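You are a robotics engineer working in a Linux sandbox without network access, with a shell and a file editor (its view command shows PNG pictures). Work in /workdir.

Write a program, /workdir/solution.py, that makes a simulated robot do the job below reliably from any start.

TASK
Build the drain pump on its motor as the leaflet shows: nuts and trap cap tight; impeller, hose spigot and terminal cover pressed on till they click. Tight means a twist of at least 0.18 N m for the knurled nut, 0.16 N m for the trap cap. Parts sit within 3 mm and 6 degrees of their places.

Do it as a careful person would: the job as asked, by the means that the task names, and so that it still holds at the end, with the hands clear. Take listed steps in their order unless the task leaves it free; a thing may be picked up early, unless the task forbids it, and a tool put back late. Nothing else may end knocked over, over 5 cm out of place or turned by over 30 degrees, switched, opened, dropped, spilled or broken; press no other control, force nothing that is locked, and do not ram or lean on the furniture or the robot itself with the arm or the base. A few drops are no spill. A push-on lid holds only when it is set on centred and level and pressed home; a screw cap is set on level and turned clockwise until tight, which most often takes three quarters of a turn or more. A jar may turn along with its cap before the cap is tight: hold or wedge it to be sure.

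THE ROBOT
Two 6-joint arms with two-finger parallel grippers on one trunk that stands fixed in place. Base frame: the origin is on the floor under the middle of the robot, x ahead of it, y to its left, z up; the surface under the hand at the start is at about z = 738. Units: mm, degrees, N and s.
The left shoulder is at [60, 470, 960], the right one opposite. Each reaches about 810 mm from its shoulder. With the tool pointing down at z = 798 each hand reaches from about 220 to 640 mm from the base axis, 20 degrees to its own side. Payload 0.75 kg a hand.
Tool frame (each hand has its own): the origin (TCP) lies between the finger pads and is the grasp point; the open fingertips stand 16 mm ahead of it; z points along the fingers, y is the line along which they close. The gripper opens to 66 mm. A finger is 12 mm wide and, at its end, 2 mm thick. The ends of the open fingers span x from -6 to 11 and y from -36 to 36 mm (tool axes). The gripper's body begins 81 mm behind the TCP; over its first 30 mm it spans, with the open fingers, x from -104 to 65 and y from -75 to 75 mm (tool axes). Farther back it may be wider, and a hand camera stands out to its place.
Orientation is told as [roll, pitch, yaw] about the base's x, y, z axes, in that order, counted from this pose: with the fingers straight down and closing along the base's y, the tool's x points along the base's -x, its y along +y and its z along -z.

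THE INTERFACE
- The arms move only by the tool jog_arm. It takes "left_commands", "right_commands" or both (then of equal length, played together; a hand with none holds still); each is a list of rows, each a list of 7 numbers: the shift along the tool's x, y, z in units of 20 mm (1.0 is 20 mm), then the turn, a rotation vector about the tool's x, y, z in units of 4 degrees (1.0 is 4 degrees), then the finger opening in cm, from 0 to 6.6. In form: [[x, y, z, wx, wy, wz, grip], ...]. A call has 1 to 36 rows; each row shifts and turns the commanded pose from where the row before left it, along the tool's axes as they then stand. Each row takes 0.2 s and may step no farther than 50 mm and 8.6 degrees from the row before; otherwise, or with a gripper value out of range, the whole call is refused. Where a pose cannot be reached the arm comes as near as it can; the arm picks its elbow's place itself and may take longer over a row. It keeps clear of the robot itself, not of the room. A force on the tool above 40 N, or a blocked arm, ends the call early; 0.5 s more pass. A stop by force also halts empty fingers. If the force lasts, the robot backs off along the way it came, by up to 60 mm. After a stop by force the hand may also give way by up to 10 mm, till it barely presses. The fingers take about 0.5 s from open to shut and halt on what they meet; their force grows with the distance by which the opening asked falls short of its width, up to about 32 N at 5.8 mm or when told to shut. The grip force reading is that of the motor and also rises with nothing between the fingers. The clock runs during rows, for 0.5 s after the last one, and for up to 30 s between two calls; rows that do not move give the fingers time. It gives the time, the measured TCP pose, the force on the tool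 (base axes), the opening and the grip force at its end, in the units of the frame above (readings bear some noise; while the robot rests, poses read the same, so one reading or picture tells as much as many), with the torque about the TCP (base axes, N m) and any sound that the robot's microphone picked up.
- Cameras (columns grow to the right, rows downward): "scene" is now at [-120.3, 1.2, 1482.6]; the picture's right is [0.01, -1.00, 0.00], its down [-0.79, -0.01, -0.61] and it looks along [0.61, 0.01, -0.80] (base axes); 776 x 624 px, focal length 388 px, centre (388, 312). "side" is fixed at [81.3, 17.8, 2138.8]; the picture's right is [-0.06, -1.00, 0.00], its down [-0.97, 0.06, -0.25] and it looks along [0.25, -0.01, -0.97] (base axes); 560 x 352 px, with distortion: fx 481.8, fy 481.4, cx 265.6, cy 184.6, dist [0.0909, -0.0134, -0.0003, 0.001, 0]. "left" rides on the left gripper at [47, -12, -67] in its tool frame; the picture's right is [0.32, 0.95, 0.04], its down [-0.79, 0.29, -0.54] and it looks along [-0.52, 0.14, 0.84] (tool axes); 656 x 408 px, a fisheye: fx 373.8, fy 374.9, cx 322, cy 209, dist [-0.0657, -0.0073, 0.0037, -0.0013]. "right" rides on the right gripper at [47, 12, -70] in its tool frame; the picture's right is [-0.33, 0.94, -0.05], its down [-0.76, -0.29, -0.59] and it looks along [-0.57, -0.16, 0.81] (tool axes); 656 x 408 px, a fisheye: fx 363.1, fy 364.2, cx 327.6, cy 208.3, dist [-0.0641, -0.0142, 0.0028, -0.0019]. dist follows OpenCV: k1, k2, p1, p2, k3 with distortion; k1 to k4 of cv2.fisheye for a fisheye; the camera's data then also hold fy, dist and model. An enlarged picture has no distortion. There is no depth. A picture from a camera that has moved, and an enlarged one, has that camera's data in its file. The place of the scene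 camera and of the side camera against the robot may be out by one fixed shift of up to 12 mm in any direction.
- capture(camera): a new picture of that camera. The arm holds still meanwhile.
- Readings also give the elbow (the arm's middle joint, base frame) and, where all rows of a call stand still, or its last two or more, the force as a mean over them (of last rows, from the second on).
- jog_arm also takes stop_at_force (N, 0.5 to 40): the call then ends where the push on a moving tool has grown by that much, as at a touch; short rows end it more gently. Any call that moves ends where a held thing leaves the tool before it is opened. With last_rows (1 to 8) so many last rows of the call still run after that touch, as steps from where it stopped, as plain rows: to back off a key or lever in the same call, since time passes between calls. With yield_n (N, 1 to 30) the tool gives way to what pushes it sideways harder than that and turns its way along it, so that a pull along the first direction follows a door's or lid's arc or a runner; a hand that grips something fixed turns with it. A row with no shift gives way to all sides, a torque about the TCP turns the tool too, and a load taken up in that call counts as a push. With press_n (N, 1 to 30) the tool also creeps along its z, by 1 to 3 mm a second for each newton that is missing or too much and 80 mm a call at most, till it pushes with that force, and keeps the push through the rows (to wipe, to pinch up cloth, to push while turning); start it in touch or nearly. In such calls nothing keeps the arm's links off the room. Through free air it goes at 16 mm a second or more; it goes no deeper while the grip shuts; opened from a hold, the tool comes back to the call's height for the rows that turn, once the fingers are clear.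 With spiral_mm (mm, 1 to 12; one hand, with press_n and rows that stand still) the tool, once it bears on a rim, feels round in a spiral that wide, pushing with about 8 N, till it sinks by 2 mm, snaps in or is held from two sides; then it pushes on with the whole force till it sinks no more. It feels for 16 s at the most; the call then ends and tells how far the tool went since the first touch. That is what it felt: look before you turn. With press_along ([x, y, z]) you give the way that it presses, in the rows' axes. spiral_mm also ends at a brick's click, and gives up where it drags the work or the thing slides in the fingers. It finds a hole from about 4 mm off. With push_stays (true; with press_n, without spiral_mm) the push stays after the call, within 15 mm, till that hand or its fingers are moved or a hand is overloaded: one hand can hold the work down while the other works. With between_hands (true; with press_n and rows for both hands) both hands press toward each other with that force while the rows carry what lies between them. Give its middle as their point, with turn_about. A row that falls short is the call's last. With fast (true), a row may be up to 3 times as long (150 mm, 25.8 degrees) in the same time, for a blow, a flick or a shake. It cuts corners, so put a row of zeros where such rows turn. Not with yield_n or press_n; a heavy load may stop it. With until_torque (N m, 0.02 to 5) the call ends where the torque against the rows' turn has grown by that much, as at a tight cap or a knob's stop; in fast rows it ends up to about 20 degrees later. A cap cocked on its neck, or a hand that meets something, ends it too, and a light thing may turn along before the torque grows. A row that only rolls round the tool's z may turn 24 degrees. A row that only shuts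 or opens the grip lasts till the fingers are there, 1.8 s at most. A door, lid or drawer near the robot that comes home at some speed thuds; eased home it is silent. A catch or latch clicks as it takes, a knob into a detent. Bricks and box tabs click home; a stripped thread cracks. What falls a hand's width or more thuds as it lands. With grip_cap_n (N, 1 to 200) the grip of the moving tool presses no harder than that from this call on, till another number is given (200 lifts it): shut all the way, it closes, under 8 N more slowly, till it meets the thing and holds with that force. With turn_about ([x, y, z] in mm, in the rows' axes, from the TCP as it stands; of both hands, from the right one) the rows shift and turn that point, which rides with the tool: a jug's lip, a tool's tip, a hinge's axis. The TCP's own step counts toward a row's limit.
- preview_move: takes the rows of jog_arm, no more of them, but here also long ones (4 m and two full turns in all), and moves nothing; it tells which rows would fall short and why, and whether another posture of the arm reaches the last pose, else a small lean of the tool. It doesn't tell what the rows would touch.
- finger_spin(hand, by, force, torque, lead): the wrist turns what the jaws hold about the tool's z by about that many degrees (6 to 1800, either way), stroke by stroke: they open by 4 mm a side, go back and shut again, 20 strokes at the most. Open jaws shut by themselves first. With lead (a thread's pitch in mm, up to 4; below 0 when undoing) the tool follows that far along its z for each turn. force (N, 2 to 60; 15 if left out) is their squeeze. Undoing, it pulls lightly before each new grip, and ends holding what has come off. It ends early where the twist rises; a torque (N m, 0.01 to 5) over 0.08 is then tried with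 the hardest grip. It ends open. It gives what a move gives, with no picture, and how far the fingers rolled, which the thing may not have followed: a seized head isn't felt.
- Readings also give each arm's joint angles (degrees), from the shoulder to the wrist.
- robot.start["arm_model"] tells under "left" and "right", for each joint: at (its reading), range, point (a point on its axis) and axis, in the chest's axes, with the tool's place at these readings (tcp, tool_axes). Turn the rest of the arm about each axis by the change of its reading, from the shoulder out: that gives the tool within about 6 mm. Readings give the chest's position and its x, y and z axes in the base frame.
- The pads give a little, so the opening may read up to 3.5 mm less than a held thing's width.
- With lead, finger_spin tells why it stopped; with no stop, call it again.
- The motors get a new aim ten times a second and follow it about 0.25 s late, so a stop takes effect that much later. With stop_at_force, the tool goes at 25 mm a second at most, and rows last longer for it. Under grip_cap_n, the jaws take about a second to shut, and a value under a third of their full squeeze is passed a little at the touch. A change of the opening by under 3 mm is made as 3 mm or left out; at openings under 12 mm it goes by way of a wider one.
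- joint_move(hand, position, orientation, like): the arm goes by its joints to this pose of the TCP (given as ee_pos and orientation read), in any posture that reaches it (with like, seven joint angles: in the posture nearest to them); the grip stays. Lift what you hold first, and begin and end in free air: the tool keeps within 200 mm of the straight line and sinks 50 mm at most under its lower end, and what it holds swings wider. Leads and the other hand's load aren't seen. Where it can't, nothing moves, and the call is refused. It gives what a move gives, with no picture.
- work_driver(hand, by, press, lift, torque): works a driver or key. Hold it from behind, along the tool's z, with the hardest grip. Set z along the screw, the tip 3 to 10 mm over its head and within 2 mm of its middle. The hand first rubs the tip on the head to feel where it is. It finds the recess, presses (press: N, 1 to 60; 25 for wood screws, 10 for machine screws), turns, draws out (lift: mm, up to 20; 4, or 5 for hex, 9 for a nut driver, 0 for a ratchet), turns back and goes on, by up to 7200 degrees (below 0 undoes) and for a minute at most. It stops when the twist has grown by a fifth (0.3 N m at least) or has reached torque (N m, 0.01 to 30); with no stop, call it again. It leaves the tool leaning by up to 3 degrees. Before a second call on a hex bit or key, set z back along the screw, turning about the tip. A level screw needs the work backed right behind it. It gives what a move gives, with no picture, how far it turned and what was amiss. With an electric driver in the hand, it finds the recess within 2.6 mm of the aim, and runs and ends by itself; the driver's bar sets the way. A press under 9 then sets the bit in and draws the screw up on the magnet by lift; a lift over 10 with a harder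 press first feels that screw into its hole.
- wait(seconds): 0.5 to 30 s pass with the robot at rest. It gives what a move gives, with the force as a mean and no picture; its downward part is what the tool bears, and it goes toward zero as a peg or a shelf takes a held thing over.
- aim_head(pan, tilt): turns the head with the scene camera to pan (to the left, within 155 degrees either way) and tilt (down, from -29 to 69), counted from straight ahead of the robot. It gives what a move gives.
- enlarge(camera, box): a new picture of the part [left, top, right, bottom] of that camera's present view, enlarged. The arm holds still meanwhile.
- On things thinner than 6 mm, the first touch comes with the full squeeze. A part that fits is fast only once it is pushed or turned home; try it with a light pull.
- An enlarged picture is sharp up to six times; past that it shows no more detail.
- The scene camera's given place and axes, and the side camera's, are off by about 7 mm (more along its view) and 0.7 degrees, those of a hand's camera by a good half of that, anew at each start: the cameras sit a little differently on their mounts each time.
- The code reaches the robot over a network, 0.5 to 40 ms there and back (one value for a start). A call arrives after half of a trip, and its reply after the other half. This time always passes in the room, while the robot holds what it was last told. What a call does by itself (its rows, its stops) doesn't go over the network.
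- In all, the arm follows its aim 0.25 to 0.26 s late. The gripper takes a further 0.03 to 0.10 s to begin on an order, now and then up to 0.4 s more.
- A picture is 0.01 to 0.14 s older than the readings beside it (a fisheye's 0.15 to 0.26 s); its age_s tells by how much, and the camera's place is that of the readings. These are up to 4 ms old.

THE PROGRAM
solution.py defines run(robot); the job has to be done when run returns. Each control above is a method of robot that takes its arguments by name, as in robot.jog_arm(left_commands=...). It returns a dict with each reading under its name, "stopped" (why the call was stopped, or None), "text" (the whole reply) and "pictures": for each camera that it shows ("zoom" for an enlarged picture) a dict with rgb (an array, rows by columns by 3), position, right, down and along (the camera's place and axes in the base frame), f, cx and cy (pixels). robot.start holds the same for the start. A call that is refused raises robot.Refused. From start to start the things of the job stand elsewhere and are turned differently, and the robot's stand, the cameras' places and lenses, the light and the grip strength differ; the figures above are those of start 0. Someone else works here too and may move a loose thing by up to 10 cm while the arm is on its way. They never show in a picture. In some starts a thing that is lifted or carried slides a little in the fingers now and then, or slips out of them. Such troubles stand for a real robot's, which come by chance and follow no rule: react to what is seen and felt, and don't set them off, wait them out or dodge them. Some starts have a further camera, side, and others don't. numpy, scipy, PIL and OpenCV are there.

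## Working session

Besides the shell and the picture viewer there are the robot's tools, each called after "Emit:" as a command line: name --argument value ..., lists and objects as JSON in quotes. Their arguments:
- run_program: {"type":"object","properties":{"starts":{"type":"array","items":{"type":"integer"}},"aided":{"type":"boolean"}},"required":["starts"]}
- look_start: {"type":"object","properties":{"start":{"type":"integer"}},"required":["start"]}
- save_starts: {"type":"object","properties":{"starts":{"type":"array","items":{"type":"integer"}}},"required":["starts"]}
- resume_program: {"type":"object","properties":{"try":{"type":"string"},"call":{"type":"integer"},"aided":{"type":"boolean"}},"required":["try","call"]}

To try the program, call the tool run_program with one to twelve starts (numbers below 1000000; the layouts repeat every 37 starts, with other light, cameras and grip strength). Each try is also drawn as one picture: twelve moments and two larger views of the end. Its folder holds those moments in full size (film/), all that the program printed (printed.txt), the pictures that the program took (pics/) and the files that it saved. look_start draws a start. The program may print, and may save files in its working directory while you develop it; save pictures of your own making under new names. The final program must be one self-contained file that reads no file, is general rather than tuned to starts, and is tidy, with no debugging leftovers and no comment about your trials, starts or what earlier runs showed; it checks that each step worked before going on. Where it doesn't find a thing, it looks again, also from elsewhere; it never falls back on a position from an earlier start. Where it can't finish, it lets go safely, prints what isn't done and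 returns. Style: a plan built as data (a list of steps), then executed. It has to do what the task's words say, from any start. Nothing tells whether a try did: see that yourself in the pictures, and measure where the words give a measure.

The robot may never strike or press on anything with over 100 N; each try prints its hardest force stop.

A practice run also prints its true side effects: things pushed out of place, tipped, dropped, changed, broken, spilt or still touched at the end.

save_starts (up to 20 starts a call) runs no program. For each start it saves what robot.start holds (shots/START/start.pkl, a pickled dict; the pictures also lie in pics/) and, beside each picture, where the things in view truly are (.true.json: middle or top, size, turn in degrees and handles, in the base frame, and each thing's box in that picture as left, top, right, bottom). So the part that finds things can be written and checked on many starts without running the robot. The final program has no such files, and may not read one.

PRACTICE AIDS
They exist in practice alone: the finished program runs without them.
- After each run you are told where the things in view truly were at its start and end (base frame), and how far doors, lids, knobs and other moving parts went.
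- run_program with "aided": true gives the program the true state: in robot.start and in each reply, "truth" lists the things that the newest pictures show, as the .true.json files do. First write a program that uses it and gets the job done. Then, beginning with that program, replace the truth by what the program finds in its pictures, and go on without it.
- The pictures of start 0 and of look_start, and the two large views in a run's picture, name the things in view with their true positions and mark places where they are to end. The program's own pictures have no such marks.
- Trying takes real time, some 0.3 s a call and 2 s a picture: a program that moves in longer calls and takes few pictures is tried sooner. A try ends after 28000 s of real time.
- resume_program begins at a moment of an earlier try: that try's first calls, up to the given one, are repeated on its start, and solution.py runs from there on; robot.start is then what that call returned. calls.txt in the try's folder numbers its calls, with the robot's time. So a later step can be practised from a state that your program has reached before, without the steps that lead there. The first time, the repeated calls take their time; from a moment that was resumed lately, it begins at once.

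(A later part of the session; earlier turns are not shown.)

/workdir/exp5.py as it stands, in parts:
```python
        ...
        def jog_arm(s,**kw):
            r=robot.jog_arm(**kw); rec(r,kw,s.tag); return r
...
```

```bash
cd /workdir && cat src/f_arm.py src/g_world.py src/h_plan.py
```

```text
# ---------------------------------------------------------------- one arm

class Trouble(Exception):
    """A move or a check did not come out as it should."""


class Arm:
    """Drives one hand to true poses, allowing for the arm's errors and its joints' friction."""
    # joint zeros, joint gains, sag, link lengths, shoulder shift, shoulder tilt
    ERRORS = np.r_[np.array([1.5, 1.5, 1.5, 3, 2, 2]) * DEG, [0.007] * 6, [0.6 * DEG] * 2, 1.5, 1.5, 1.5, [3.0] * 3, [0.4 * DEG] * 2]
    SLACK = np.r_[[0.35] * 3, [0.08 * DEG] * 3]
    STIFFNESS = np.array([43.0, 125, 160, 12, 42, 9]) * 1000    # N mm per radian
    FRICTION = np.array([0.13, 1.25, 0.52, 0.12, 0.28, 0.2]) * DEG
    SAG = np.array([0, -1.5, -0.45, 0, 0, 0]) * DEG
    WIDE = 66.0

    def __init__(self, robot, belief, side):
        self.robot, self.belief, self.side = robot, belief, side
        self.sign = 1 if side == "left" else -1
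        self.shoulder = np.add(robot.start["chest position"], robot.start["arm_model"][side]["point"][1])
        self.parking = pose((280, 500 * self.sign, 1070), FINGERS_DOWN)
        self.keys = [(side, "errors"), (side, "slack"), (side, "mount")]
        for key, deviation in zip(self.keys, (self.ERRORS, self.SLACK, np.r_[[3.5] * 3, [0.3 * DEG] * 3])):
            belief.reset(key, 0, deviation)
        self.q, self.opening, self.sounds, self.trim = None, self.WIDE, "", np.zeros((2, 6))
        self.read(robot.start)
        self.lag = self.band(self.q).mean(0)
        self.lens = robot.start["pictures"][side]
        self.bracket = inv(forward(self.q, self.shoulder)) @ View(self.lens).told

    def read(self, reply):
        side = self.side
        axes = Rotation.from_euler("xyz", reply[side + "_orientation"], degrees=True).as_matrix() @ FINGERS_DOWN
        q = inverse(pose(reply[side + "_ee_pos"], axes), self.shoulder)
        joints = np.delete(reply[side + "_joint angles"], 2) * DEG * [-self.sign, 1, 1, -self.sign, 1, -self.sign]
        q = joints if q is None or np.abs(q - joints).max() > 0.5 * DEG else q
        if self.q is not None:
            self.lag = self.lag + self.q - q
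            self.belief.fade(self.keys[1], math.exp(-0.05 - norm(q - self.q) / (25 * DEG)), self.SLACK)
        self.q, self.reply, self.width = q, reply, reply[side + "_width"]
        self.sounds += reply.get("heard") or ""

    def pose(self, q=None):
        """The true pose of the tool at these joint readings."""
        q = self.q if q is None else q
        zeros, gains, sag, longer, shift, tilt = np.split(self.belief[self.keys[0]], [6, 12, 14, 17, 20])
        true = q + zeros + gains * (q - (0, 0.5, 1.2, 0, 1.5, 0))
        true[1:3] += sag * (self.load(q)[1:3] - 1)
        result = turned(forward(true, self.shoulder + shift, longer), (*tilt, 0), self.shoulder)
        return result @ twist(self.belief[self.keys[1]])

    def mount(self):
        return self.bracket @ twist(self.belief[self.keys[2]])

    def camera(self):
        return self.pose() @ self.mount()

    def joints_for(self, target):
        """The joint readings that put the tool truly at this pose, or None."""
        error = self.belief[self.keys[0]]
        aim = shifted(target, -error[17:20])
        for _ in range(4):
            q = inverse(aim, self.shoulder)
            if q is None:
                return None
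            q = q - error[:6]
            miss = target @ inv(self.pose(q))
            aim = miss @ aim
            if norm(apply(miss, target[:3, 3]) - target[:3, 3]) < 0.02:
                break
        return q if (q > JOINT_LOW).all() and (q < JOINT_HIGH).all() else None

    def raised(self, tool, height):
        """This pose at no less than that height, drawn in if it would be out of reach."""
        tool = shifted(tool, Z * max(0.0, height - tool[2, 3]))
        wrist = tool[:3, 3] - HAND_LENGTH * tool[:3, 2] - self.shoulder
        return shifted(tool, -toward(heading(wrist)) * max(0.0, norm(wrist[:2]) - math.sqrt(596 ** 2 - wrist[2] ** 2)))

    @staticmethod
    def load(q):
        """Weight borne by each joint, as a share of that with the arm well out."""
        forearm = math.sin(q[1] + q[2])
        return np.array([1, 0.75 * math.sin(q[1] + 0.2) + 0.46 * forearm, forearm, 1, 1, 1])

    def band(self, q):
        """How far the command leads each joint when it turns down and when it turns up."""
        load = self.load(q)
        return self.trim + self.SAG * load + np.outer((-1, 1), self.FRICTION * (0.42 + 0.58 * load))

    def strain(self, q, force):
        """The joints' deflection under a force at the fingertips."""
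        wrench = np.r_[force, np.cross(16 * self.pose(q)[:3, 2], force)]
        return jacobian(q + self.belief[self.keys[0]][:6], self.shoulder).T @ wrench / self.STIFFNESS

    def call(self, rows, **options):
        self.read(self.robot.jog_arm(**{self.side + "_commands": [[*map(float, row), self.opening / 10] for row in rows]}, **options))
        if self.reply["stopped"]:
            self.lag = np.zeros(6)
            raise Trouble(f"the {self.side} arm was stopped: {self.reply['stopped']}")

    def home(self):
        """Goes to the parking place by its joints, after which the commanded pose is known exactly."""
        self.read(self.robot.joint_move(hand=self.side, position=self.parking[:3, 3].tolist(), orientation=[0, 0, 0]))
        self.lag = inverse(self.parking, self.shoulder) - self.q

    def roll(self, by, rate=23.0):
        """Turns the last joint alone by so many degrees. Gives the torque that it then bears."""
        count = int(abs(by) / rate) + 1
        self.lag = self.lag + (0, 0, 0, 0, 0, by * DEG)
        self.call([(0, 0, 0, 0, 0, by / count / 4)] * count)
        return self.torque()

    def torque(self):
        return float(self.reply[self.side + "_torque"] @ forward(self.q, self.shoulder)[:3, 2])

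    def grip(self, opening, squeeze=200):
        self.opening = float(np.clip(opening, 0, self.WIDE))
        self.call(np.zeros((2, 6)), grip_cap_n=squeeze)

    def command(self, aims):
        """Sends joint commands as rows and keeps track of how far the joints trail them."""
        last, steps, aims = self.q + self.lag, [], list(aims)
        while aims:
            size = untwist(inv(forward(last, self.shoulder)) @ forward(aims[0], self.shoulder))
            count = int(max(norm(size[:3]) / 46, norm(size[3:]) / (8.2 * DEG), np.abs(aims[0] - last).max() / (12 * DEG))) + 1
            if count > 1:
                aims[:1] = [last + (aims[0] - last) * (i + 1) / count for i in range(count)]
            else:
                last = aims.pop(0)
                steps.append(last)
        for first in range(0, len(steps), 36):
            chunk = [self.q + self.lag] + steps[first:first + 36]
            poses = [forward(q, self.shoulder) for q in chunk]
            self.call([untwist(inv(a) @ b) / np.repeat([20, 4 * DEG], 3) for a, b in zip(poses, poses[1:])])
            self.lag = chunk[-1] - self.q

    def follow(self, path, push=None):
        """Leads the joints along a path of readings; push (N) builds up along it."""
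        aims, at, lead = [], self.q, np.clip(self.lag, *self.band(self.q))
        for i, q in enumerate(path):
            low, high = self.band(q)
            moving = np.abs(q - at) > 0.05 * DEG
            lead = np.where(moving, np.where(q > at, high, low), lead)
            at = np.where(moving, q, at)
            aims.append(q + lead)
            if push is not None:
                strain = self.strain(q, np.broadcast_to(push, (len(path), 3))[i])
                aims[-1] = q + strain + np.where(moving, lead, np.clip(lead + 2 * strain, low, high))
        self.command(aims)

    def line(self, start, target, step=40.0):
        """Joint readings along the straight way between two true poses."""
        shift, turn = target[:3, 3] - start[:3, 3], rotvec(target[:3, :3] @ start[:3, :3].T)
        count = int(max(norm(shift) / step, norm(turn) / (7 * DEG))) + 1
        path = [self.joints_for(pose(start[:3, 3] + share * shift, rot(share * turn) @ start[:3, :3]))
                for share in np.arange(1, count + 1) / count]
        if any(q is None for q in path):
            raise Trouble("the way is out of reach")
        return path

    def move(self, target, step=15.0, push=None):
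        self.follow(self.line(self.pose(), target, step), push)

    def lift(self, by, step=10.0):
        self.move(self.raised(self.pose(), self.pose()[2, 3] + by), step)

    def relax(self):
        """Takes the push out of the joints without moving them."""
        slack = self.q + self.band(self.q).mean(0)
        self.command([(self.q + self.lag + slack) / 2, slack])

    def settle(self, target, within, point=PINCH):
        """Backs off upward and comes in again until a point of the tool rests over its place.
        The joints stick and slip, so every approach ends a little differently."""
        back = np.array([-0.35, -0.7, -0.9, 1.0, 1.6, -1.2]) * DEG
        q = self.line(target, target)[0]
        for attempt in range(9):
            miss = apply(self.pose(), point) - apply(target, point)
            if norm(miss * (1, 1, 0.35)) < within * (1 + 0.12 * attempt) and norm(rotvec(inv(target) @ self.pose())) < 1.2 * within * DEG:
                break
            self.follow([q + back * share for share in (1, 1, 0.6, 0.3, 0.1, 0)])
            gap = np.clip(q - self.q, -DEG, DEG)
            self.trim[(back < 0) * 1, range(6)] += gap * np.where(np.abs(gap) > 0.3 * np.abs(back), 0.6, 0.3)
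            self.trim = np.clip(self.trim, -0.7 * DEG, 0.7 * DEG)
        log("  settle", attempt, miss, self.trim[(back < 0) * 1, range(6)] / DEG)  # dev

    def look(self, point, half_angle):
        """An enlarged picture round a point, with the fingers masked out."""
        self.read(self.robot.wait(seconds=0.5))
        x, y, z = apply(inv(self.camera()), point)
        bent = math.atan2(math.hypot(x, y), z) / max(math.hypot(x, y), 1e-6) * self.lens["f"]
        rows, columns = self.lens["rgb"].shape[:2]
        half = half_angle * DEG * self.lens["f"]
        u, v = np.clip(self.lens["cx"] + bent * x, half, columns - half), np.clip(self.lens["cy"] + bent * y, 20, rows - 20)
        box = [int(u - half), int(v - 20), int(u + half), int(v + 20)]
        view = View(self.robot.enlarge(camera=self.side, box=box)["pictures"]["zoom"])
        outlines = [[(8.8, -0.5, 16.6), (-1.9, -0.5, 16.6), (8.8, 3.2, 16.6), (-28, 7, -56), (18, 22, -26), (10, 7, -50), (0, 30, -50)],
                    [(19, 7, -22), (22, 40, -20), (26, 7, -36), (28, 40, -36), (0, 7, -56), (0, 60, -50)]]
        for side, outline in itertools.product((-1, 1), outlines):
            corners = apply(inv(self.mount()), [(x, side * (self.width / 2 + y), z) for x, y, z in outline])
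            cv2.fillConvexPoly(view.free, cv2.convexHull(view.project(corners).clip(-9000, 9000).astype(np.int32)), 0)
        return view


# ---------------------------------------------------------------- the things on the bench

class Thing:
    """A part that rides on the table, on a hand or on the motor. `step` is the one that fitted it."""
    step = None

    def __init__(self, kind, bench):
        self.kind, self.bench, self.parent, self.anchor = kind, bench, None, None

    @property
    def keys(self):
        return [self] + self.parent.keys

    def put(self, parent, where, shifts, turns):
        """Notes a new pose, unsure by so many mm and degrees in the parent's axes."""
        self.parent, self.anchor = parent, inv(parent.pose()) @ where
        self.bench.belief.reset(self, 0, np.zeros(6))
        self.loosen(shifts, turns)

    def loosen(self, shifts, turns):
        self.bench.belief.loosen(self, np.r_[np.broadcast_to(shifts, 3), np.broadcast_to(turns, 3) * DEG])

    def pose(self):
        step = self.bench.belief[self]
        return self.parent.pose() @ pose(self.anchor[:3, 3] + step[:3], rot(step[3:]) @ self.anchor[:3, :3])

    def middle(self):
        return apply(self.pose(), Z * self.kind.model.height * self.bench.scale / 2)

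    def cloud(self, where=None):
        return apply(self.pose() if where is None else where, self.kind.model.cloud * self.bench.scale)


class Bench:
    """The table and all that is known to stand on it."""
    keys = ["bench"]

    def __init__(self, belief):
        self.belief, self.things, self.clutter = belief, [], np.zeros((0, 3))
        belief.reset("bench", [1.0, 738.0], [0.05, 7.0])

    @property
    def scale(self):
        return self.belief["bench"][0]

    @property
    def top(self):
        return self.belief["bench"][1]

    def pose(self):
        return pose(Z * self.top)

    def nominal(self, where):
        return pose(where[:3, 3] / self.scale, where[:3, :3])

    def rest(self, thing, where, shift, turn):
        thing.put(self, where, (shift, shift, 0.15), (0.1, 0.1, turn))

    def obstacles(self, *but):
        """Points on everything that a hand has to keep clear of."""
        stand = [(181, y, z) for y in range(-650, 651, 10) for z in (780, 805, 835)]
        return np.vstack([stand, self.clutter] + [thing.cloud() for thing in self.things if thing not in but])

    def see(self, eye, view, thing, least=0.33):
        """Fits a thing's model to a picture and learns from it; False if it is not there."""
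        def predict():
            return self.nominal(inv(eye.camera()) @ thing.pose())

        keys, camera, model = list(dict.fromkeys(eye.keys + thing.keys + self.keys)), inv(eye.camera()), thing.kind.model
        sight = unit(apply(camera, thing.middle()))
        others = [(other.kind.model, self.nominal(camera @ other.pose())) for other in self.things if other is not thing
                  and norm(np.cross(sight, apply(camera, other.middle()))) < model.radius + other.kind.model.radius + 35]
        before = predict()  # dev
        fit = view.find(model, predict(), 1.3 * self.belief.spread(predict, keys), others)
        fit = view.refine(model, fit.pose, spread_about(pose(Z * model.height / 2), 2.0, 1.5), others, widths=(2.0, 1.1))
        seen = fit.support > least and fit.count > 25 and self.belief.update(predict, keys, fit, max(model.radius, model.height / 3), 0.8 if model is GASKET else 0.16)
        show(view, thing, fit, others, seen, before)  # dev
        return seen


# ---------------------------------------------------------------- choosing holds and ways

Hold = namedtuple("Hold", "arm lean yaw grip")
YAWS = range(0, 360, 15)
CARRY_LEANS = (0, 15, 28, 40, 52, 70, 90, 110, 128, 140, 160, 180, -40, -90, -140)


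class Planner:
    def __init__(self, bench, arms):
        self.bench, self.arms = bench, arms

    def grasp(self, hold):
        """The tool's pose in the frame of the part that it holds."""
        side = hold.arm.sign * hold.grip.wall * self.bench.scale
        axes = rot(-X * np.sign(side) * 15 * DEG) @ rot(-Y * hold.lean * DEG) @ FINGERS_DOWN
        pinch = pose((0, side, (hold.grip.height - 6) * self.bench.scale + 6), axes)
        return upright((0, 0, 0), hold.yaw * DEG) @ pinch @ pose(-WALL_PINCH if side else -PINCH - 2.0 * X * bool(hold.lean))

    def width(self, kind, hold):
        return self.bench.scale * (36 if kind.model is COVER and hold.yaw % 180 else hold.grip.width)

    def effort(self, arm, tool, opening, obstacles):
        """How awkward this pose is for the arm; infinite where it is out of reach or blocked."""
        wrist = tool[:3, 3] - HAND_LENGTH * tool[:3, 2] - arm.shoulder
        span = max(norm(wrist), norm(wrist + 30 * Z))
        q = inverse(tool, arm.shoulder) if tool[2, 2] < -0.5 and abs(tool[2, 1]) < 0.55 and span < 594 else None
        if q is None or (q < JOINT_LOW + 8 * DEG).any() or (q > JOINT_HIGH - 8 * DEG).any() or q[4] < 20 * DEG or abs(q[3]) > 110 * DEG:
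            return math.inf
        room = min(hand_room(apply(inv(tool), obstacles), opening), apply(tool, HAND_CORNERS)[:, 2].min() - self.bench.top)
        if room < 1.5:
            return math.inf
        return 30 / room + max(0, span - 560) / 25 + (q[5] / 2) ** 4 + 3 * (1 + tool[2, 2]) + 6 * abs(tool[2, 1]) + 0.3 / q[4]

    def holds(self, kind, where, grip, leans, obstacles, yaws=None):
        """All ways of holding a part at this pose, with their efforts."""
        obstacles = obstacles[np.hypot(*(obstacles - where[:3, 3])[:, :2].T) < 260]
        yaws = yaws or (YAWS[::6] if kind.model is COVER else YAWS)
        options = {}
        for arm, lean, yaw in itertools.product([arm for arm in self.arms if norm((where[:3, 3] - arm.shoulder)[:2]) < 790], leans, yaws):
            hold = Hold(arm, lean, yaw, grip)
            effort = self.effort(arm, where @ self.grasp(hold), min(self.width(kind, hold) + 8, Arm.WIDE), obstacles)
            if effort < math.inf:
                options[hold] = effort
        return options

    @staticmethod
    def matches(first, second, period=0):
        """(effort, hold, hold) for the best way of going from each first hold to a second one."""
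        def key(hold):
            return hold.arm, hold.lean, hold.yaw % period if period else 0

        best = {key(hold): hold for hold in sorted(second, key=second.get, reverse=True)}
        return [(effort + second[best[key(hold)]], hold, best[key(hold)]) for hold, effort in first.items() if key(hold) in best]

    def spots(self, thing, obstacles):
        """Free places on the table, spread over the reach of both arms."""
        grid = np.array(list(itertools.product(range(250, 600, 12), range(-500, 501, 12))), float)
        room = cKDTree(obstacles[:, :2]).query(grid)[0] - max(thing.kind.model.radius, 22) * self.bench.scale
        for other in self.bench.things:
            if other is not thing:
                outline = cv2.convexHull(other.cloud()[:, :2].astype(np.float32))
                near = np.flatnonzero(np.hypot(*(grid - other.middle()[:2]).T) < other.kind.model.radius)
                room[[i for i in near if cv2.pointPolygonTest(outline, tuple(grid[i]), False) > 0]] = 0
        merit = np.minimum(room, 60) - 0.03 * np.hypot(*(grid - thing.middle()[:2]).T)
        far = [np.hypot(*(grid - arm.shoulder[:2]).T) for arm in self.arms]
        found = {}
        for (own, other), (near, reach) in itertools.product((far, far[::-1]), [(560, 560), (560, 650), (560, 700), (650, 650), (470, 2000)]):
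            fits = np.flatnonzero((own < near) & (own > 330) & (other < reach) & (room > 14))
            if len(fits):
                found[fits[merit[fits].argmax()]] = True
        return grid[list(found)]

    def resting(self, thing, spot, axes):
        where = pose((*spot, 0), axes) @ pose(-Z * thing.kind.model.height / 2)
        return shifted(where, Z * (self.bench.top - thing.cloud(where)[:, 2].min()))

    def first_hop(self, thing, remaining, keep_out=None):
        """The first of the fewest moves over the table after which the part stands well.
        remaining(pose) is the effort left from such a pose. Gives the hold, and the pose and hold to set it down."""
        kind, obstacles = thing.kind, self.bench.obstacles(thing)
        picks = self.holds(kind, thing.pose(), kind.waist, CARRY_LEANS, obstacles)
        spots = self.spots(thing, obstacles if keep_out is None else np.vstack([obstacles, keep_out]))
        stops, efforts = [], []
        for postures in ([np.eye(3)], [rot(Z * yaw * DEG) @ rot(Y * 90 * DEG) for yaw in (45, 135, 225, 315)]):
            for spot, axes in itertools.product(spots, postures):
                where = self.resting(thing, spot, axes)
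                stops.append((where, self.holds(kind, where, kind.waist, CARRY_LEANS, obstacles, YAWS if axes[2, 2] > 0.9 else (0, 180))))
                efforts.append(remaining(where))
            for _ in range(3):
                onward = {}
                for (where, holds), rest in zip(stops, efforts):
                    for hold, effort in holds.items():
                        if effort + rest < onward.get(hold, (math.inf,))[0]:
                            onward[hold] = effort + rest, where
                totals = {hold: effort for hold, (effort, _) in onward.items()}
                efforts = [min([rest] + [8 + match[0] for match in self.matches(holds, totals)]) for (_, holds), rest in zip(stops, efforts)]
            ways = self.matches(picks, totals)
            if ways:
                _, pick, place = min(ways, key=lambda way: way[0])
                return pick, onward[place][1], place
        raise Trouble(f"no way to move the {kind.name}")

    def way(self, arm, target, load=None):
        """Joint readings up, across at a clear height and down to the target."""
        start, obstacles = arm.pose(), self.bench.obstacles(load)
        tree = cKDTree(obstacles)
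        carried = apply(inv(start), load.cloud()[::3]) if load else np.array([PINCH])
        for height in self.bench.top + np.arange(70, 400, 30):
            up, over = arm.raised(start, height), arm.raised(target, height)
            rise, first, fall = arm.line(start, up), arm.line(over, over)[0], arm.line(over, target, 25.0)
            count = int(max(norm((over - up)[:3, 3]) / 36, np.abs(first - rise[-1]).max() / (7 * DEG))) + 1
            across = [rise[-1] + (first - rise[-1]) * i / count for i in range(count + 1)]
            if all(hand_room(apply(inv(tool), obstacles), arm.WIDE) > 24 and tree.query(apply(tool, carried), distance_upper_bound=26)[0].min() > 26
                   and apply(tool, carried)[:, 2].min() > self.bench.top + 35 for tool in map(arm.pose, across)):
                break
        return rise + across + fall
```

```bash
cd /workdir && cat src/i_job.py
```

```text
# ---------------------------------------------------------------- the job

# Heights are those of the part's foot in the motor's frame. The part is lined up at `hover`, meets its
# mate at `entry`, is lowered by hand to `lowered` and is then brought to its seat by the finish.
Step = namedtuple("Step", "part mate site hover entry lowered seat finish torque", defaults=(0,))
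AXIS = (0, 0)
PLAN = [
    Step("magnet rotor", "motor", AXIS, 70, 54, 19, 17, "rest"),
    Step("shaft seal", "magnet rotor", AXIS, 92, 72, 56, 50.3, "rest"),
    Step("impeller", "magnet rotor", AXIS, 97, 81, 72.5, 71, "click"),
    Step("gasket ring", "motor", AXIS, 100, 62, 54, 54, "rest"),
    Step("housing", "motor", AXIS, 97, 79, 54.3, 54.3, "rest"),
    *[Step("knurled nut", "motor", stud, 133, 115, 107.5, 102.3, "screw", 0.18) for stud in STUDS],
    Step("check valve", "housing", OUTLET, 124, 108, 94, 88.3, "rest"),
    Step("hose spigot", "housing", OUTLET, 128, 108, 94, 92.3, "click"),
    Step("coin strainer", "housing", AXIS, 146, 130, 102.5, 96.7, "rest"),
    Step("trap cap", "housing", AXIS, 150, 130, 122, 118.3, "screw", 0.16),
    Step("terminal cover", "motor", (0, -72.2), 76, 52, 47, 45.7, "click"),
]


class Job:
    def __init__(self, robot):
        self.robot, self.belief = robot, Belief()
        self.bench = Bench(self.belief)
        self.arms = [Arm(robot, self.belief, side) for side in ("left", "right")]
        self.planner, self.parked, self.motor = Planner(self.bench, self.arms), set(), None

    # ---- moving about

    def load(self, arm):
        return next((thing for thing in self.bench.things if thing.parent is arm), None)

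    def park(self, arm):
        if arm not in self.parked:
            arm.follow(self.planner.way(arm, arm.parking, self.load(arm)))
            self.parked.add(arm)

    def travel(self, arm, target):
        for other in self.arms:
            if other is not arm:
                self.park(other)
        self.parked.discard(arm)
        arm.trim *= 0.4
        arm.follow(self.planner.way(arm, target, self.load(arm)))

    def look_at(self, arm, thing, margin=14):
        model = thing.kind.model
        size = math.hypot(model.radius, model.height / 2) + margin
        return arm.look(thing.middle(), np.clip(math.atan(size / norm(thing.middle() - arm.camera()[:3, 3])) / DEG, 17, 33))

    def calibrate(self, arm):
        """Learns the arm's errors from pictures of its fingers and of the motor."""
        for yaw, back, height, lean in ((0, 110, 210, 10), (-65, 90, 200, 10), (-140, 40, 210, 20), (0, 160, 190, 28), (65, 90, 230, 15), (140, 40, 210, 20)):
            place = self.motor.pose()[:3, 3]
            out = heading(place - arm.shoulder)
            axes = rot(-toward(out + 90 * DEG) * lean * DEG) @ rot(Z * (out + yaw * DEG)) @ FINGERS_DOWN
            self.travel(arm, arm.raised(pose(place - back * toward(out), axes), place[2] + height))
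            if back == 110:
                self.see_fingers(arm)
            self.bench.see(arm, self.look_at(arm, self.motor), self.motor)

    def see_fingers(self, arm):
        view, fingers = arm.look(apply(arm.pose(), PINCH), 33), finger_edges(arm.width)
        view.free[:] = 1
        fit = view.find(fingers, inv(arm.mount()), spread_about(arm.mount(), 4, 0.3))
        log("fingers", fit.support, untwist(arm.mount() @ fit.pose))  # dev
        if fit.support > 0.6:
            self.belief.update(lambda: inv(arm.mount()), arm.keys[2:], fit, 150)

    # ---- taking and setting down

    def pick(self, thing, hold):
        arm, kind, grasp = hold.arm, thing.kind, self.planner.grasp(hold)
        width = self.planner.width(kind, hold)
        log("pick", kind.name, arm.side, hold[1:])  # dev
        above = Z * max(28.0, thing.cloud()[:, 2].max() + 14 - apply(thing.pose() @ grasp, 16 * Z)[2])
        self.travel(arm, arm.raised(shifted(thing.pose() @ grasp, above + 8 * Z), 0))
        arm.grip(width + 30)
        if not self.bench.see(arm, self.look_at(arm, thing), thing):
            raise Trouble(f"the {kind.name} is not where it was")
        target = thing.pose() @ grasp
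        near = apply(inv(target), self.bench.obstacles(thing))
        arm.opening = next((min(width + gap, arm.WIDE) for gap in (18, 12) if hand_room(near, width + gap) > 4), min(width + 8, arm.WIDE))
        arm.settle(shifted(target, above - 8 * Z), 1.0)
        arm.move(target, 6.0)
        log("  at", untwist(inv(target) @ arm.pose())[:3])  # dev
        arm.grip(width - 3.8 if kind.model is SEAL else 0, kind.squeeze)
        log("  width", arm.width, width, arm.reply[arm.side + "_finger_force"])  # dev
        if abs(arm.width - width + 1) > 5:
            arm.grip(width + 16)
            arm.lift(40)
            raise Trouble(f"the fingers did not close on the {kind.name}")
        held = inv(arm.pose()) @ thing.pose()
        held[1, 3] -= apply(held, apply(grasp, PINCH))[1]
        thing.put(arm, arm.pose() @ held, (1.2, 0.5, 1.2), (1.5, 3, 1.5))
        if hold.grip.wall:
            thing.loosen(2, 5)
        arm.lift(25)

    def check_load(self, arm, view=None):
        thing = self.load(arm)
        thing.loosen((0.8, 0.2, 0.8), (0.5, 2, 0.5))
        if not self.bench.see(arm, view or self.look_at(arm, thing, 8), thing):
            raise Trouble(f"the {thing.kind.name} is not in the hand as it was")
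        log("  held", (inv(arm.pose()) @ thing.pose())[:3, 3], (inv(arm.pose()) @ thing.pose())[:3, 2] / DEG)  # dev

    def tool_for(self, arm, goal, near):
        """The tool pose, close to `near`, that brings the held part to the goal."""
        thing = self.load(arm)
        held = inv(arm.pose()) @ thing.pose()
        r = (inv(goal) @ near @ held)[:3, :3]
        spin = math.atan2(r[1, 0] - r[0, 1], r[0, 0] + r[1, 1])
        if thing.kind.period:
            spin -= wrap(spin, thing.kind.period * DEG)
        return goal @ upright((0, 0, 0), spin) @ inv(held)

    def hop(self, thing, remaining, keep_out=None):
        """Moves a part to a better place on the table."""
        pick, goal, place = self.planner.first_hop(thing, remaining, keep_out)
        log("hop", thing.kind.name, thing.middle(), goal[:3, 3], goal[:3, 2], place[1:])  # dev
        arm, near = pick.arm, goal @ self.planner.grasp(place)
        goal = goal @ upright((0, 0, 0), (place.yaw - pick.yaw) * DEG)
        self.pick(thing, pick)
        self.travel(arm, shifted(near, 22 * Z))
        self.check_load(arm)
        target = self.tool_for(arm, goal, near)
        arm.settle(shifted(target, 7 * Z), 1.5)
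        arm.move(shifted(target, -1.5 * Z), 2.5)
        where = thing.pose()
        where = turned(where, turn_between(where[:3, 2], goal[:3, 2]), thing.middle())
        arm.relax()
        arm.grip(arm.width + 16)
        self.bench.rest(thing, shifted(where, Z * (goal[2, 3] - where[2, 3])), 2.5, 4)
        arm.lift(thing.cloud()[:, 2].max() - arm.pose()[2, 3] + 30)

    def seat_holds(self, step, motor_pose=None):
        kind = KINDS[step.part]
        seat = self.seat(step)
        obstacles = self.bench.obstacles(*[thing for thing in self.bench.things if thing.parent is self.bench and thing is not self.motor])
        obstacles = obstacles[(np.hypot(*(obstacles - seat[:3, 3])[:, :2].T) > 34) & (obstacles[:, 2] > seat[2, 3] + kind.pinch.height)]
        yaws = None
        if kind.model is GASKET:
            blade = round(heading((inv(seat) @ self.fitted("impeller").pose())[:3, 0]) / DEG)
            yaws = [blade + between + aside for between in range(45, 360, 90) for aside in (-6, 0, 6)]
        return self.planner.holds(kind, seat, kind.pinch, (0, 12, 20, -12, -20) if kind.model is COVER else (0,), obstacles, yaws)

    def fitted(self, name):
        return next((thing for thing in self.bench.things if thing.kind.name == name and thing.step), None)

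    def seat(self, step, height=None):
        """The pose of the part's foot on its way in, in line with its mate."""
        scale, site, mate = self.bench.scale, np.array([*step.site, 0.0]), self.fitted(step.mate)
        if mate:
            site = apply(inv(self.motor.pose()) @ mate.pose(), scale * (site + Z * (step.entry - mate.step.seat))) / scale
        return self.motor.pose() @ pose(scale * np.r_[site[:2], step.seat if height is None else height])

    def fetch(self, step):
        """Takes a part for this step in a hold that suits its seat. Gives that hold."""
        kind, goals = KINDS[step.part], self.seat_holds(step)
        if not goals:
            raise Trouble(f"the seat of the {kind.name} is out of reach")

        def ways(thing, where, free=False):
            picks = self.planner.holds(kind, where, kind.pinch, {hold.lean for hold in goals}, self.bench.obstacles(thing), YAWS if free else None)
            return self.planner.matches(picks, goals, 0 if free else kind.period)

        for _ in range(6):
            loose = [thing for thing in self.bench.things if thing.kind is kind and thing.parent is self.bench]
            if not loose:
                raise Trouble(f"no {kind.name} in sight")
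            direct = [(*way, thing) for thing in loose for way in ways(thing, thing.pose())]
            if direct:
                _, pick, place, thing = min(direct, key=lambda way: way[0])
                self.pick(thing, pick)
                return place
            thing = min(loose, key=lambda thing: min(norm(thing.middle() - hold.arm.shoulder) for hold in goals))
            self.hop(thing, lambda where: min([math.inf] + [way[0] for way in ways(thing, where, True)]))
        raise Trouble(f"the {kind.name} could not be brought within reach")

    # ---- fitting

    def see_pump(self, arm, view):
        self.motor.loosen((0.7, 0.7, 0), (0, 0, 0.4))
        if not any([self.bench.see(arm, view, thing) for thing in (self.fitted("housing"), self.motor) if thing]):
            raise Trouble("the motor is not where it was")

    def gap(self, step, thing):
        """Where a part's foot is against its seat."""
        return apply(inv(self.seat(step)), thing.pose()[:3, 3])

    def line_up(self, step, hold, height, within):
        """Looks at the held part and at the pump, and brings the part in line at this height."""
        arm = hold.arm
        view = arm.look(self.seat(step, step.entry)[:3, 3], 33)
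        self.check_load(arm, view)
        self.see_pump(arm, view)
        target = self.tool_for(arm, self.seat(step, height), self.seat(step) @ self.planner.grasp(hold))
        if arm.pose()[2, 3] > target[2, 3] + 10:
            arm.move(target, 5.0)
        arm.settle(target, within, (inv(arm.pose()) @ self.load(arm).pose())[:3, 3])

    def lower(self, step, arm):
        """Lowers the held part with a light push; False if it catches on its mate."""
        thing = self.load(arm)
        arm.move(self.tool_for(arm, self.seat(step, step.lowered), arm.pose()), 2.0)
        for push in (3, 6, 0):
            short = self.gap(step, thing)[2] / self.bench.scale + step.seat - step.lowered
            log("  lowered", self.gap(step, thing), short)  # dev
            if short < 1.5 or not push:
                return short < 0.5 * min(step.entry - step.lowered, 10)
            arm.follow([arm.q] * 2, -push * Z)

    def lay_ring(self, step, hold):
        """Sets the pinched wall of the soft ring against the boss, so that the rest springs round it."""
        arm, target = hold.arm, self.seat(step) @ self.planner.grasp(hold)
        wall, middle = apply(target, WALL_PINCH), (target @ inv(arm.pose()) @ self.load(arm).pose())[:3, 3]
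        place = self.seat(step)[:3, 3] - unit((middle - wall) * (1, 1, 0)) * (hold.grip.wall - 0.8) * self.bench.scale
        target = shifted(target, (place - wall) * (1, 1, 0))
        arm.move(shifted(target, 5 * Z), 3.0)
        arm.settle(shifted(target, 4 * Z), 0.7, WALL_PINCH)
        arm.move(target, 1.5)
        log("  ring", apply(arm.pose(), WALL_PINCH) - apply(target, WALL_PINCH))  # dev
        return True

    def insert(self, step, hold):
        arm = hold.arm
        self.travel(arm, arm.raised(self.seat(step, step.hover + 6) @ self.planner.grasp(hold), 0))
        self.line_up(step, hold, step.hover, 1.2)
        arm.sounds = ""
        for _ in range(6):
            self.line_up(step, hold, step.entry + 4, 0.6)
            if self.lay_ring(step, hold) if hold.grip.wall else self.lower(step, arm):
                return
            arm.relax()
            arm.move(self.tool_for(arm, self.seat(step, step.entry + 8), arm.pose()), 3.0)
        raise Trouble(f"the {step.part} does not go in")

    def click(self, step, arm):
        for push in range(4, 36, 3):
            if "snap" in arm.sounds:
                break
            arm.follow([arm.q] * 2, -push * Z)
            log("  push", push, self.gap(step, self.load(arm)), arm.reply[arm.side + "_wrist_force"])  # dev

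    def rest(self, step, arm):
        pass

    def let_go(self, step, arm):
        thing = self.load(arm)
        arm.relax()
        arm.grip(arm.width + (7 if thing.kind.pinch.wall else 13))
        yaw = heading((inv(self.seat(step)) @ thing.pose())[:3, 0])
        play = 2.5 if thing.kind.pinch.wall else 0.7
        thing.put(self.motor, self.seat(step) @ upright((0, 0, 0), yaw), (play, play, 3), (2, 2, 2))
        arm.lift(self.bench.scale * (thing.kind.model.height - thing.kind.pinch.height) + 32 + 20 * bool(thing.kind.pinch.wall), 5.0)
        arm.grip(arm.WIDE)
        view = self.look_at(arm, thing, 45)
        self.see_pump(arm, view)
        self.bench.see(arm, view, thing)
        log("  seated", self.gap(step, thing), thing.pose()[:2, 2] / DEG)  # dev
        thing.put(self.motor, self.seat(step) @ upright((0, 0, 0), yaw), (0.7, 0.7, 0.3), (0.4, 0.4, 2))
        self.bench.see(arm, view, thing)
        log("  seated", self.gap(step, thing), thing.pose()[:2, 2] / DEG)  # dev
        thing.step = step
```

```bash
cd /workdir && cat devtail.py exp3.py exp4.py dev.py mont.py
```

```text
import pickle,time,io,os,sys,types,traceback
np.set_printoptions(precision=2,suppress=True,linewidth=200)
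DEV=types.SimpleNamespace(n=0,t=0,pic=0,file=None,truth=None,job=None)
def log(*a):
    if DEV.file is None: DEV.file=open('log.txt','w')
    print('%d %.0f'%(DEV.n,DEV.t),*[round(float(x),2) if isinstance(x,(float,np.floating)) else x for x in a],file=DEV.file,flush=True)
def show(view,thing,fit,others,seen,before):
    if not hasattr(view,'im'):
        DEV.pic+=1; view.no=DEV.pic; view.im=(255*(view.rgb[:,:,::-1]/255.)**.65).astype(np.uint8).copy()
        cv2.drawContours(view.im,cv2.findContours(1-view.free,cv2.RETR_LIST,cv2.CHAIN_APPROX_SIMPLE)[0],-1,(160,80,0),1)
    for p in view.samples(thing.kind.model,fit.pose,others,9)[0]: cv2.circle(view.im,(int(p[0]*16),int(p[1]*16)),14,(0,255,0) if seen else (0,0,255),-1,cv2.LINE_AA,4)
    os.makedirs('v',exist_ok=True); cv2.imwrite('v/%03d.jpg'%view.no,view.im)
    log('  see',view.no,thing.kind.name,'ok' if seen else 'NO',fit.support,fit.count,(untwist(inv(before)@fit.pose)*[1,1,1,57.3,57.3,57.3]).round(1))
class Spy:
    def __init__(s,r): s.r=r; s.start=r.start; s.Refused=r.Refused
    def __getattr__(s,k):
        def f(**kw):
            o=getattr(s.r,k)(**kw); DEV.n+=1; DEV.t=o.get('t',DEV.t); DEV.truth=o.get('truth') or DEV.truth
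            odd={k:v for k,v in o.items() if v and not k.startswith(('left','right','chest','head')) and k not in('t','text','pictures','truth')}
            if odd: log('   !',k,odd)
            if k=='finger_spin': log('   !',o['text'][:400].split('\nt:')[0])
            return o
        return f
SHARED={**{('kind',k):v for k,v in KINDS.items()},**{('model',k):v.model for k,v in KINDS.items()}}
def checkpoint(job,name):
    class P(pickle.Pickler):
        def persistent_id(s,o):
            if isinstance(o,Spy): return 'robot'
            if isinstance(o,type) and globals().get(o.__name__) is o: return ('class',o.__name__)
            if isinstance(o,(Kind,Model)): return next(k for k,v in SHARED.items() if v is o)
    os.makedirs('cp',exist_ok=True)
    with open('cp/%s.pkl'%name,'wb') as f: P(f).dump((DEV.n,DEV.pic,job))
    log('CHECKPOINT',name,'call',DEV.n)
def restore(robot,path):
    class U(pickle.Unpickler):
        def persistent_load(s,k): return robot if k=='robot' else globals()[k[1]] if k[0]=='class' else SHARED[k]
    DEV.n,DEV.pic,job=U(open(path,'rb')).load(); return job
NAMES={'pump motor':'motor','pump housing':'housing'}
def truth_report(job,*names):
    T=job.robot.capture(camera='scene').get('truth')
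    if not T: return
    m=[t for t in T if t['name']=='pump motor']
    if not m: return
    m=m[0]; s=m['size'][1]/185; M=upright([*m['centre'][:2],m['foot_top_z'][0]],m['yaw']*DEG)@pose([0,12.5*s,0])
    for t in T:
        c=apply(inv(M),t['centre'])/s
        if NAMES.get(t['name'],t['name']) in names and norm(c[:2])<140: log('  TRUTH',t['name'],c.round(1),'foot',((np.array(t.get('foot_top_z',[t.get('top_z')]))-M[2,3])/s).round(1),'tilt',t.get('tilt'),'yaw',t.get('yaw'),'motor',m['centre'],m['yaw'])
def survey_truth(job):
    b=job.bench; T=job.robot.capture(camera='scene')['truth']; m=[t for t in T if t['name']=='pump motor'][0]; s=m['size'][1]/185
    job.belief.reset('bench',[s,m['foot_top_z'][0]],[.004,1.5]); b.things=[]
    for t in T:
        n=NAMES.get(t['name'],t['name'])
        if n not in KINDS: continue
        th=Thing(KINDS[n],b); W=upright([*t['centre'][:2],b.top],t.get('yaw',0)*DEG)
        if n=='motor': W=W@pose([0,12.5*s,0]); job.motor=th
        if n=='housing': W=W@pose([-5.8*s,-12.8*s,0])
        if n=='hose spigot': W=upright([*t['centre'][:2],b.top+16.5*s],SPIG*DEG)@pose([0,0,0],rot(Y*90*DEG))@pose([0,0,-26*s])
        b.rest(th,W,1.5,1 if n=='motor' else 3); b.things.append(th)
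def guarded(f):
    def g(robot):
        try: f(robot)
        except Exception as e: log(traceback.format_exc(limit=-4)); print('EXC',repr(e)[:150])
    return g
SPIG=50
def screw(job,step,arm):
    th=job.load(arm)
    def roll(by,rate):
        arm.roll(by,rate)
        log('roll',by,'q6',arm.q[5]/DEG,'lag',arm.lag/DEG,'tq',arm.torque(),'pinch',apply(inv(job.seat(step)),apply(arm.pose(),PINCH)),arm.width,arm.reply[arm.side+'_finger_force'])
    w=arm.width
    for k in range(7):
        roll(160-arm.q[5]/DEG,20); truth_report(job,step.part)
        if abs(arm.torque())>0.1: break
        arm.relax(); arm.grip(w+9); roll(-320,23); arm.grip(0,6); arm.follow([arm.q],-1.0*Z)
    arm.relax(); arm.grip(w+9); roll(-100,23); arm.grip(0,200)
    for k in range(22):
        roll(1.5,1)
    truth_report(job,step.part)
    raise SystemExit
Job.screw=screw
def trial(job,i):
    step=PLAN[i]
    held=[a for a in job.arms if job.load(a)]
    if held: arm=held[0]
    else:
        hold=job.fetch(step); arm=hold.arm
        job.insert(step,hold); checkpoint(job,'o%d'%i)
    getattr(job,step.finish)(step,arm)
    job.let_go(step,arm)
    truth_report(job,step.part)
    checkpoint(job,i+1)
def run(robot):
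    robot=Spy(robot)
    if CP: job=restore(robot,CP)
    else:
        job=Job(robot)
        for a in job.arms: a.home(); job.parked.add(a)
        survey_truth(job)
        for a in job.arms: job.calibrate(a)
        checkpoint(job,0)
    for i in STEPS: trial(job,i)
def run(robot):
    robot=Spy(robot); job=restore(robot,'/workdir/runs/027_start17/cp/5.pkl')
    arm=job.arms[0]; job.park(arm); arm.trim[:]=0
    def probe(t):
        q=arm.q.copy(); L=[]; b=np.array([3,5,4,3,3,3])*DEG
        for s in (1,-1,1,-1):
            arm.follow([q+s*b*k for k in (1,1,.6,.3,.1,0)]); L.append(arm.lag-arm.SAG*arm.load(arm.q))
        d=np.mean(L,0); log(t,d/DEG,(jacobian(arm.q,arm.shoulder)@d)*[1,1,1,57,57,57]); arm.home()
    probe('drifted'); probe('fresh')
    for k in range(3): arm.command([arm.q+arm.lag+np.array([0,0,1,0,-1,0])*DEG*0.4*(i+1)/36 for i in range(36)])
    probe('tiny rows')
    for k in range(4): arm.grip(0,8); arm.grip(40)
    probe('grips')
    q0=arm.q.copy()
    for q3 in (38,30,22):
        arm.command([np.array([-30,45,q3,0,135-q3,0])*DEG]); log(arm.lag/DEG,arm.reply['text'][-200:]); arm.follow([q0]); probe('far %d'%q3)
    for k in range(3): arm.roll(150); arm.roll(-150)
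    probe('rolls')
    P=pose((400,520,job.bench.top+16),FINGERS_DOWN); arm.move(shifted(P,20*Z),30); arm.move(shifted(P,-3*Z),5); arm.grip(0,8); arm.lift(25); arm.follow([q0]); probe('table')
    arm.move(shifted(P,20*Z),30); arm.move(shifted(P,-3*Z),5); arm.follow([arm.q]*2,-12*Z); log(arm.lag/DEG); arm.relax(); arm.grip(30); arm.lift(25); arm.follow([q0]); probe('table push')
import pickle,cv2,numpy as np,glob
from mont import mont
np.set_printoptions(precision=2,suppress=True,linewidth=170)
def load(s,run='004'):
    D=pickle.load(open(f'runs/{run}_start{s}/data.pkl','rb'))
    for d in D:
        if 'pic' in d: d['pic']['rgb']=cv2.imdecode(d['pic']['rgb'],1)
    return D
def bgr(p,g=1): 
    im=(p['rgb'] if isinstance(p,dict) else p)[:,:,::-1].copy()
    return (255*(im/255.)**g).astype(np.uint8) if g!=1 else im
def tru(T,n): return [t for t in T if t['name']==n][0]
def pproj(c,P):
    d=np.array(P)-c['position']; return np.stack([c['cx']+c['f']*d@c['right']/(d@c['along']),c['cy']+c['f']*d@c['down']/(d@c['along'])],-1)
import os
def src(*names):
    return '\n'.join(open(f).read() for f in sorted(glob.glob('/workdir/src/*.py')) if not names or os.path.basename(f)[0] in names)
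def overlay(view,items,g=0.6,k=1,crop=None,others=()):
    im=bgr(view.rgb,g)
    U=[view.samples(m,T,others,5/k)[0] for m,T in items]
    o=np.zeros(2)
    if crop and len(U[0]):
        lo=np.maximum(U[0].min(0)-crop,0).astype(int); hi=(U[0].max(0)+crop).astype(int); im=im[lo[1]:hi[1],lo[0]:hi[0]]; o=lo
    im=cv2.resize(im,None,fx=k,fy=k,interpolation=cv2.INTER_CUBIC)
    for uv,c in zip(U,[(0,255,0),(255,0,255),(0,255,255),(255,255,0)]*9):
        for p in (uv-o+0.5)*k-0.5: cv2.circle(im,(int(p[0]*16),int(p[1]*16)),12,c,-1,cv2.LINE_AA,4)
    return im
import sys,cv2,numpy as np,glob
def mont(ims,cols,w,out='tmp/g.png',labels=None):
    L=[]
    for i,im in enumerate(ims):
        if isinstance(im,str):
            lab=im.split('/')[-1]; im=cv2.imread(im)
        else: lab=labels[i] if labels else str(i)
        im=cv2.resize(im,(w,int(round(im.shape[0]*w/im.shape[1]))),interpolation=cv2.INTER_AREA if w<im.shape[1] else cv2.INTER_CUBIC)
        cv2.putText(im,lab,(2,12),0,0.45,(0,0,0),3);cv2.putText(im,lab,(2,12),0,0.45,(0,255,255),1)
        L.append(im)
    h=max(i.shape[0] for i in L)
    L=[np.pad(i,((0,h-i.shape[0]),(0,0),(0,0))) for i in L]
    while len(L)%cols: L.append(np.zeros_like(L[0]))
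    cv2.imwrite(out,np.vstack([np.hstack(L[i:i+cols]) for i in range(0,len(L),cols)]))
if __name__=='__main__':
    mont(sys.argv[3:],int(sys.argv[1]),int(sys.argv[2]))
```

```bash
cd /workdir && ls runs/029*; head -c 600 runs/029*/calls.txt; tail -n 3 runs/029*/calls.txt | cut -c1-400; cat runs/029*/log.txt | cut -c1-200
```

```text
calls.txt
film
film.png
log.txt
pics
printed.txt
solution.py
1 1.4 s joint_move
2 3.4 s joint_move
3 3.4 s capture
4 7.0 s jog_arm
5 8.0 s wait
6 8.0 s enlarge
7 9.1 s wait
8 9.1 s enlarge
9 12.5 s jog_arm
10 13.5 s wait
11 13.5 s enlarge
12 17.0 s jog_arm
13 18.0 s wait
14 18.0 s enlarge
15 23.4 s jog_arm
16 24.4 s wait
17 24.4 s enlarge
18 27.7 s jog_arm
19 28.7 s wait
20 28.7 s enlarge
21 32.2 s jog_arm
22 33.2 s wait
23 33.3 s enlarge
24 39.0 s jog_arm
25 42.7 s jog_arm
26 43.7 s wait
27 43.7 s enlarge
28 44.8 s wait
29 44.8 s enlarge
30 48.1 s jog_arm
31 49.1 s wait
32 49.1 s enlarge
33 52.7 s jog_arm
34 53.7 s wait
35 53.7 s enlarge
36 59.0 s jog_282 491.6 s jog_arm
283 493.5 s jog_arm
284 494.3 s joint_move
203 317 drifted [-0.96 -0.19 -0.41  0.23  0.78 -0.89] [-1.24 -3.17  2.86  0.19  0.19 -0.05]
208 325 fresh [ 0.01 -0.13  0.17 -0.06 -0.1   0.08] [-0.42 -0.22 -0.36 -0.05 -0.07 -0.07]
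216 357 tiny rows [ 0.05 -0.13 -0.91  0.01  0.97 -0.03] [-0.38  0.18  5.27  0.02 -0.07  0.07]
229 384 grips [ 0.03 -0.   -0.02 -0.03 -0.02  0.05] [ 0.15  0.02  0.12 -0.03 -0.05 -0.02]
231 388 [-0.36 -0.46 -0.36  0.1  -0.38 -0.25] , 1255.0]
left joints allow a turn about the tool's z of: [170.0, -170.0]
chest position: [0.1, 0.1, 960.1]
chest axes: [[1.0, 0.0, 0.0], [0.0, 1.0, 0.0], [0.0, 0.0, 1.0]]
head pan, tilt: [14.8, 57.7]
236 400 far 38 [-0.04  0.1  -0.06  0.04 -0.1  -0.16] [ 0.74  0.1  -0.09  0.05 -0.05  0.12]
238 404 [-0.32  0.08 -1.25 -0.21  0.07 -0.37] , 1255.0]
left joints allow a turn about the tool's z of: [170.0, -170.0]
chest position: [0.1, 0.1, 960.1]
chest axes: [[1.0, 0.0, 0.0], [0.0, 1.0, 0.0], [0.0, 0.0, 1.0]]
head pan, tilt: [14.8, 57.7]
243 416 far 30 [-0.24 -0.17  0.09  0.1  -0.08 -0.23] [-0.27 -0.63  0.21  0.12 -0.15 -0.  ]
245 421 [-0.2 -3.2  4.9 -0.1 -3.  -0.1] , 1255.0]
left joints allow a turn about the tool's z of: [170.0, -170.0]
chest position: [0.1, 0.1, 960.1]
chest axes: [[1.0, 0.0, 0.0], [0.0, 1.0, 0.0], [0.0, 0.0, 1.0]]
head pan, tilt: [14.8, 57.7]
250 433 far 22 [ 0.02 -0.08  0.06 -0.01 -0.03 -0.06] [-0.25 -0.01 -0.01 -0.   -0.05  0.07]
261 453 rolls [-0.04 -0.07  0.08 -0.03 -0.08  0.09] [-0.1  -0.27 -0.16 -0.03 -0.07 -0.12]
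271 475 table [-0.23 -0.19 -0.05  0.05  0.08 -0.18] [-0.34 -0.77  0.98  0.07 -0.15 -0.05]
275 480 [-0.04  1.86  0.8  -0.23 -0.01  0.16]
283 494 table push [ 0.08 -0.2   0.07  0.03  0.15  0.1 ] [-1.17  0.25  0.44  0.02  0.03 -0.03]
```

```bash
cd /workdir && cat > solution.py <<'E'
import numpy as np
def run(robot):
    def home(): robot.joint_move(hand='left',position=[380,470,1000],orientation=[0,0,0])
    def jog(rows): return robot.jog_arm(left_commands=[[*r,6.6] for r in rows])
    def meas():
        P=[]
        for s in (1,-1):
            jog([[0,s*1,0,0,0,s*2]]); r=jog([[0,-s*.5,0,0,0,-s],[0,-s*.25,0,0,0,-s*.5],[0,-s*.25,0,0,0,-s*.5]]); P.append([r['left_ee_pos'][1],r['left_orientation'][2]])
        return np.mean(P,0)
    tests={'none':[],
     'y.014 (20.2|14.4)':[[0,.014,0,0,0,0]]*72,
     'y.006 (8.6|14.4)':[[0,.006,0,0,0,0]]*72,
     'y.004+x (5.8|0)':[[.1,.004,0,0,0,0],[-.1,.004,0,0,0,0]]*36,
     'y.104/-.096 (5.8|0)':[[0,.104,0,0,0,0],[0,-.096,0,0,0,0]]*36,
     'w.014 (4.0|2.9)':[[0,0,0,0,0,.014]]*72,
     'w.104/-.096 (2.3|0)':[[0,0,0,0,0,.104],[0,0,0,0,0,-.096]]*72,
     'y.03 (21.6)':[[0,.03,0,0,0,0]]*36,
     'y.01+w.5 (14.4)':[[0,.01,0,0,0,.5],[0,.01,0,0,0,-.5]]*36}
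    for k,rows in tests.items():
        home()
        for i in range(0,len(rows),36): jog(rows[i:i+36])
        print(k,(meas()-[470,0]).round(1))
E
```

```text
(no output)
```

Emit:
run_program --starts '[17]' --aided true

```text
start 17: the program ran to its end; ended at 172 s after 62 calls; force stops 0; side effects: none; picture: runs/030_start17/film.png
truly, at the start (base frame, mm): pump motor middle [297.0, 35.0, 808.0], turned 173.0 degrees; magnet rotor middle [524.0, 354.0, 782.0], turned 84.0 degrees; shaft seal middle [433.0, -96.0, 757.0]; gasket ring middle [337.0, 461.0, 753.0]; pump housing middle [409.0, 236.0, 788.0], turned -98.0 degrees; check valve middle [440.0, -11.0, 763.0], turned -73.0 degrees; coin strainer middle [252.0, -145.0, 770.0], turned 173.0 degrees; impeller middle [424.0, -330.0, 761.0], turned -103.0 degrees; knurled nut middle [307.0, 361.0, 758.0], turned -4.0 degrees; knurled nut middle [246.0, 462.0, 758.0], turned 44.0 degrees; knurled nut middle [231.0, -268.0, 758.0], turned 77.0 degrees; hose spigot middle [439.0, -212.0, 766.0], turned -125.0 degrees; trap cap middle [537.0, -256.0, 764.0], turned 62.0 degrees; terminal cover middle [559.0, -148.0, 760.0], turned -122.0 degrees; rotor block middle [285.0, 219.0, 780.0], turned 94.0 degrees
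truly, at the end (base frame, mm): pump motor middle [297.0, 35.0, 808.0], turned 173.0 degrees; magnet rotor middle [524.0, 354.0, 782.0], turned 84.0 degrees; shaft seal middle [433.0, -96.0, 757.0]; gasket ring middle [337.0, 461.0, 753.0]; pump housing middle [409.0, 236.0, 788.0], turned -98.0 degrees; check valve middle [440.0, -11.0, 763.0], turned -73.0 degrees; coin strainer middle [252.0, -145.0, 770.0], turned 173.0 degrees; impeller middle [424.0, -330.0, 761.0], turned -103.0 degrees; knurled nut middle [307.0, 361.0, 758.0], turned -4.0 degrees; knurled nut middle [246.0, 462.0, 758.0], turned 44.0 degrees; knurled nut middle [231.0, -268.0, 758.0], turned 77.0 degrees; hose spigot middle [439.0, -212.0, 766.0], turned -125.0 degrees; trap cap middle [537.0, -256.0, 764.0], turned 62.0 degrees; terminal cover middle [559.0, -148.0, 760.0], turned -122.0 degrees; rotor block middle [285.0, 219.0, 780.0], turned 94.0 degrees; grease can middle [734.0, 470.0, 825.0], turned -72.0 degrees
none [ 0.8 -0. ]
y.014 (20.2|14.4) [21.2 -0.1]
y.006 (8.6|14.4) [7.8 0. ]
y.004+x (5.8|0) [8. 0.]
y.104/-.096 (5.8|0) [6.6 0. ]
w.014 (4.0|2.9) [ 0.9 -4.3]
w.104/-.096 (2.3|0) [ 0.1 -2.8]
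y.03 (21.6) [21.1  0. ]
y.01+w.5 (14.4) [13.8 -0. ]
```

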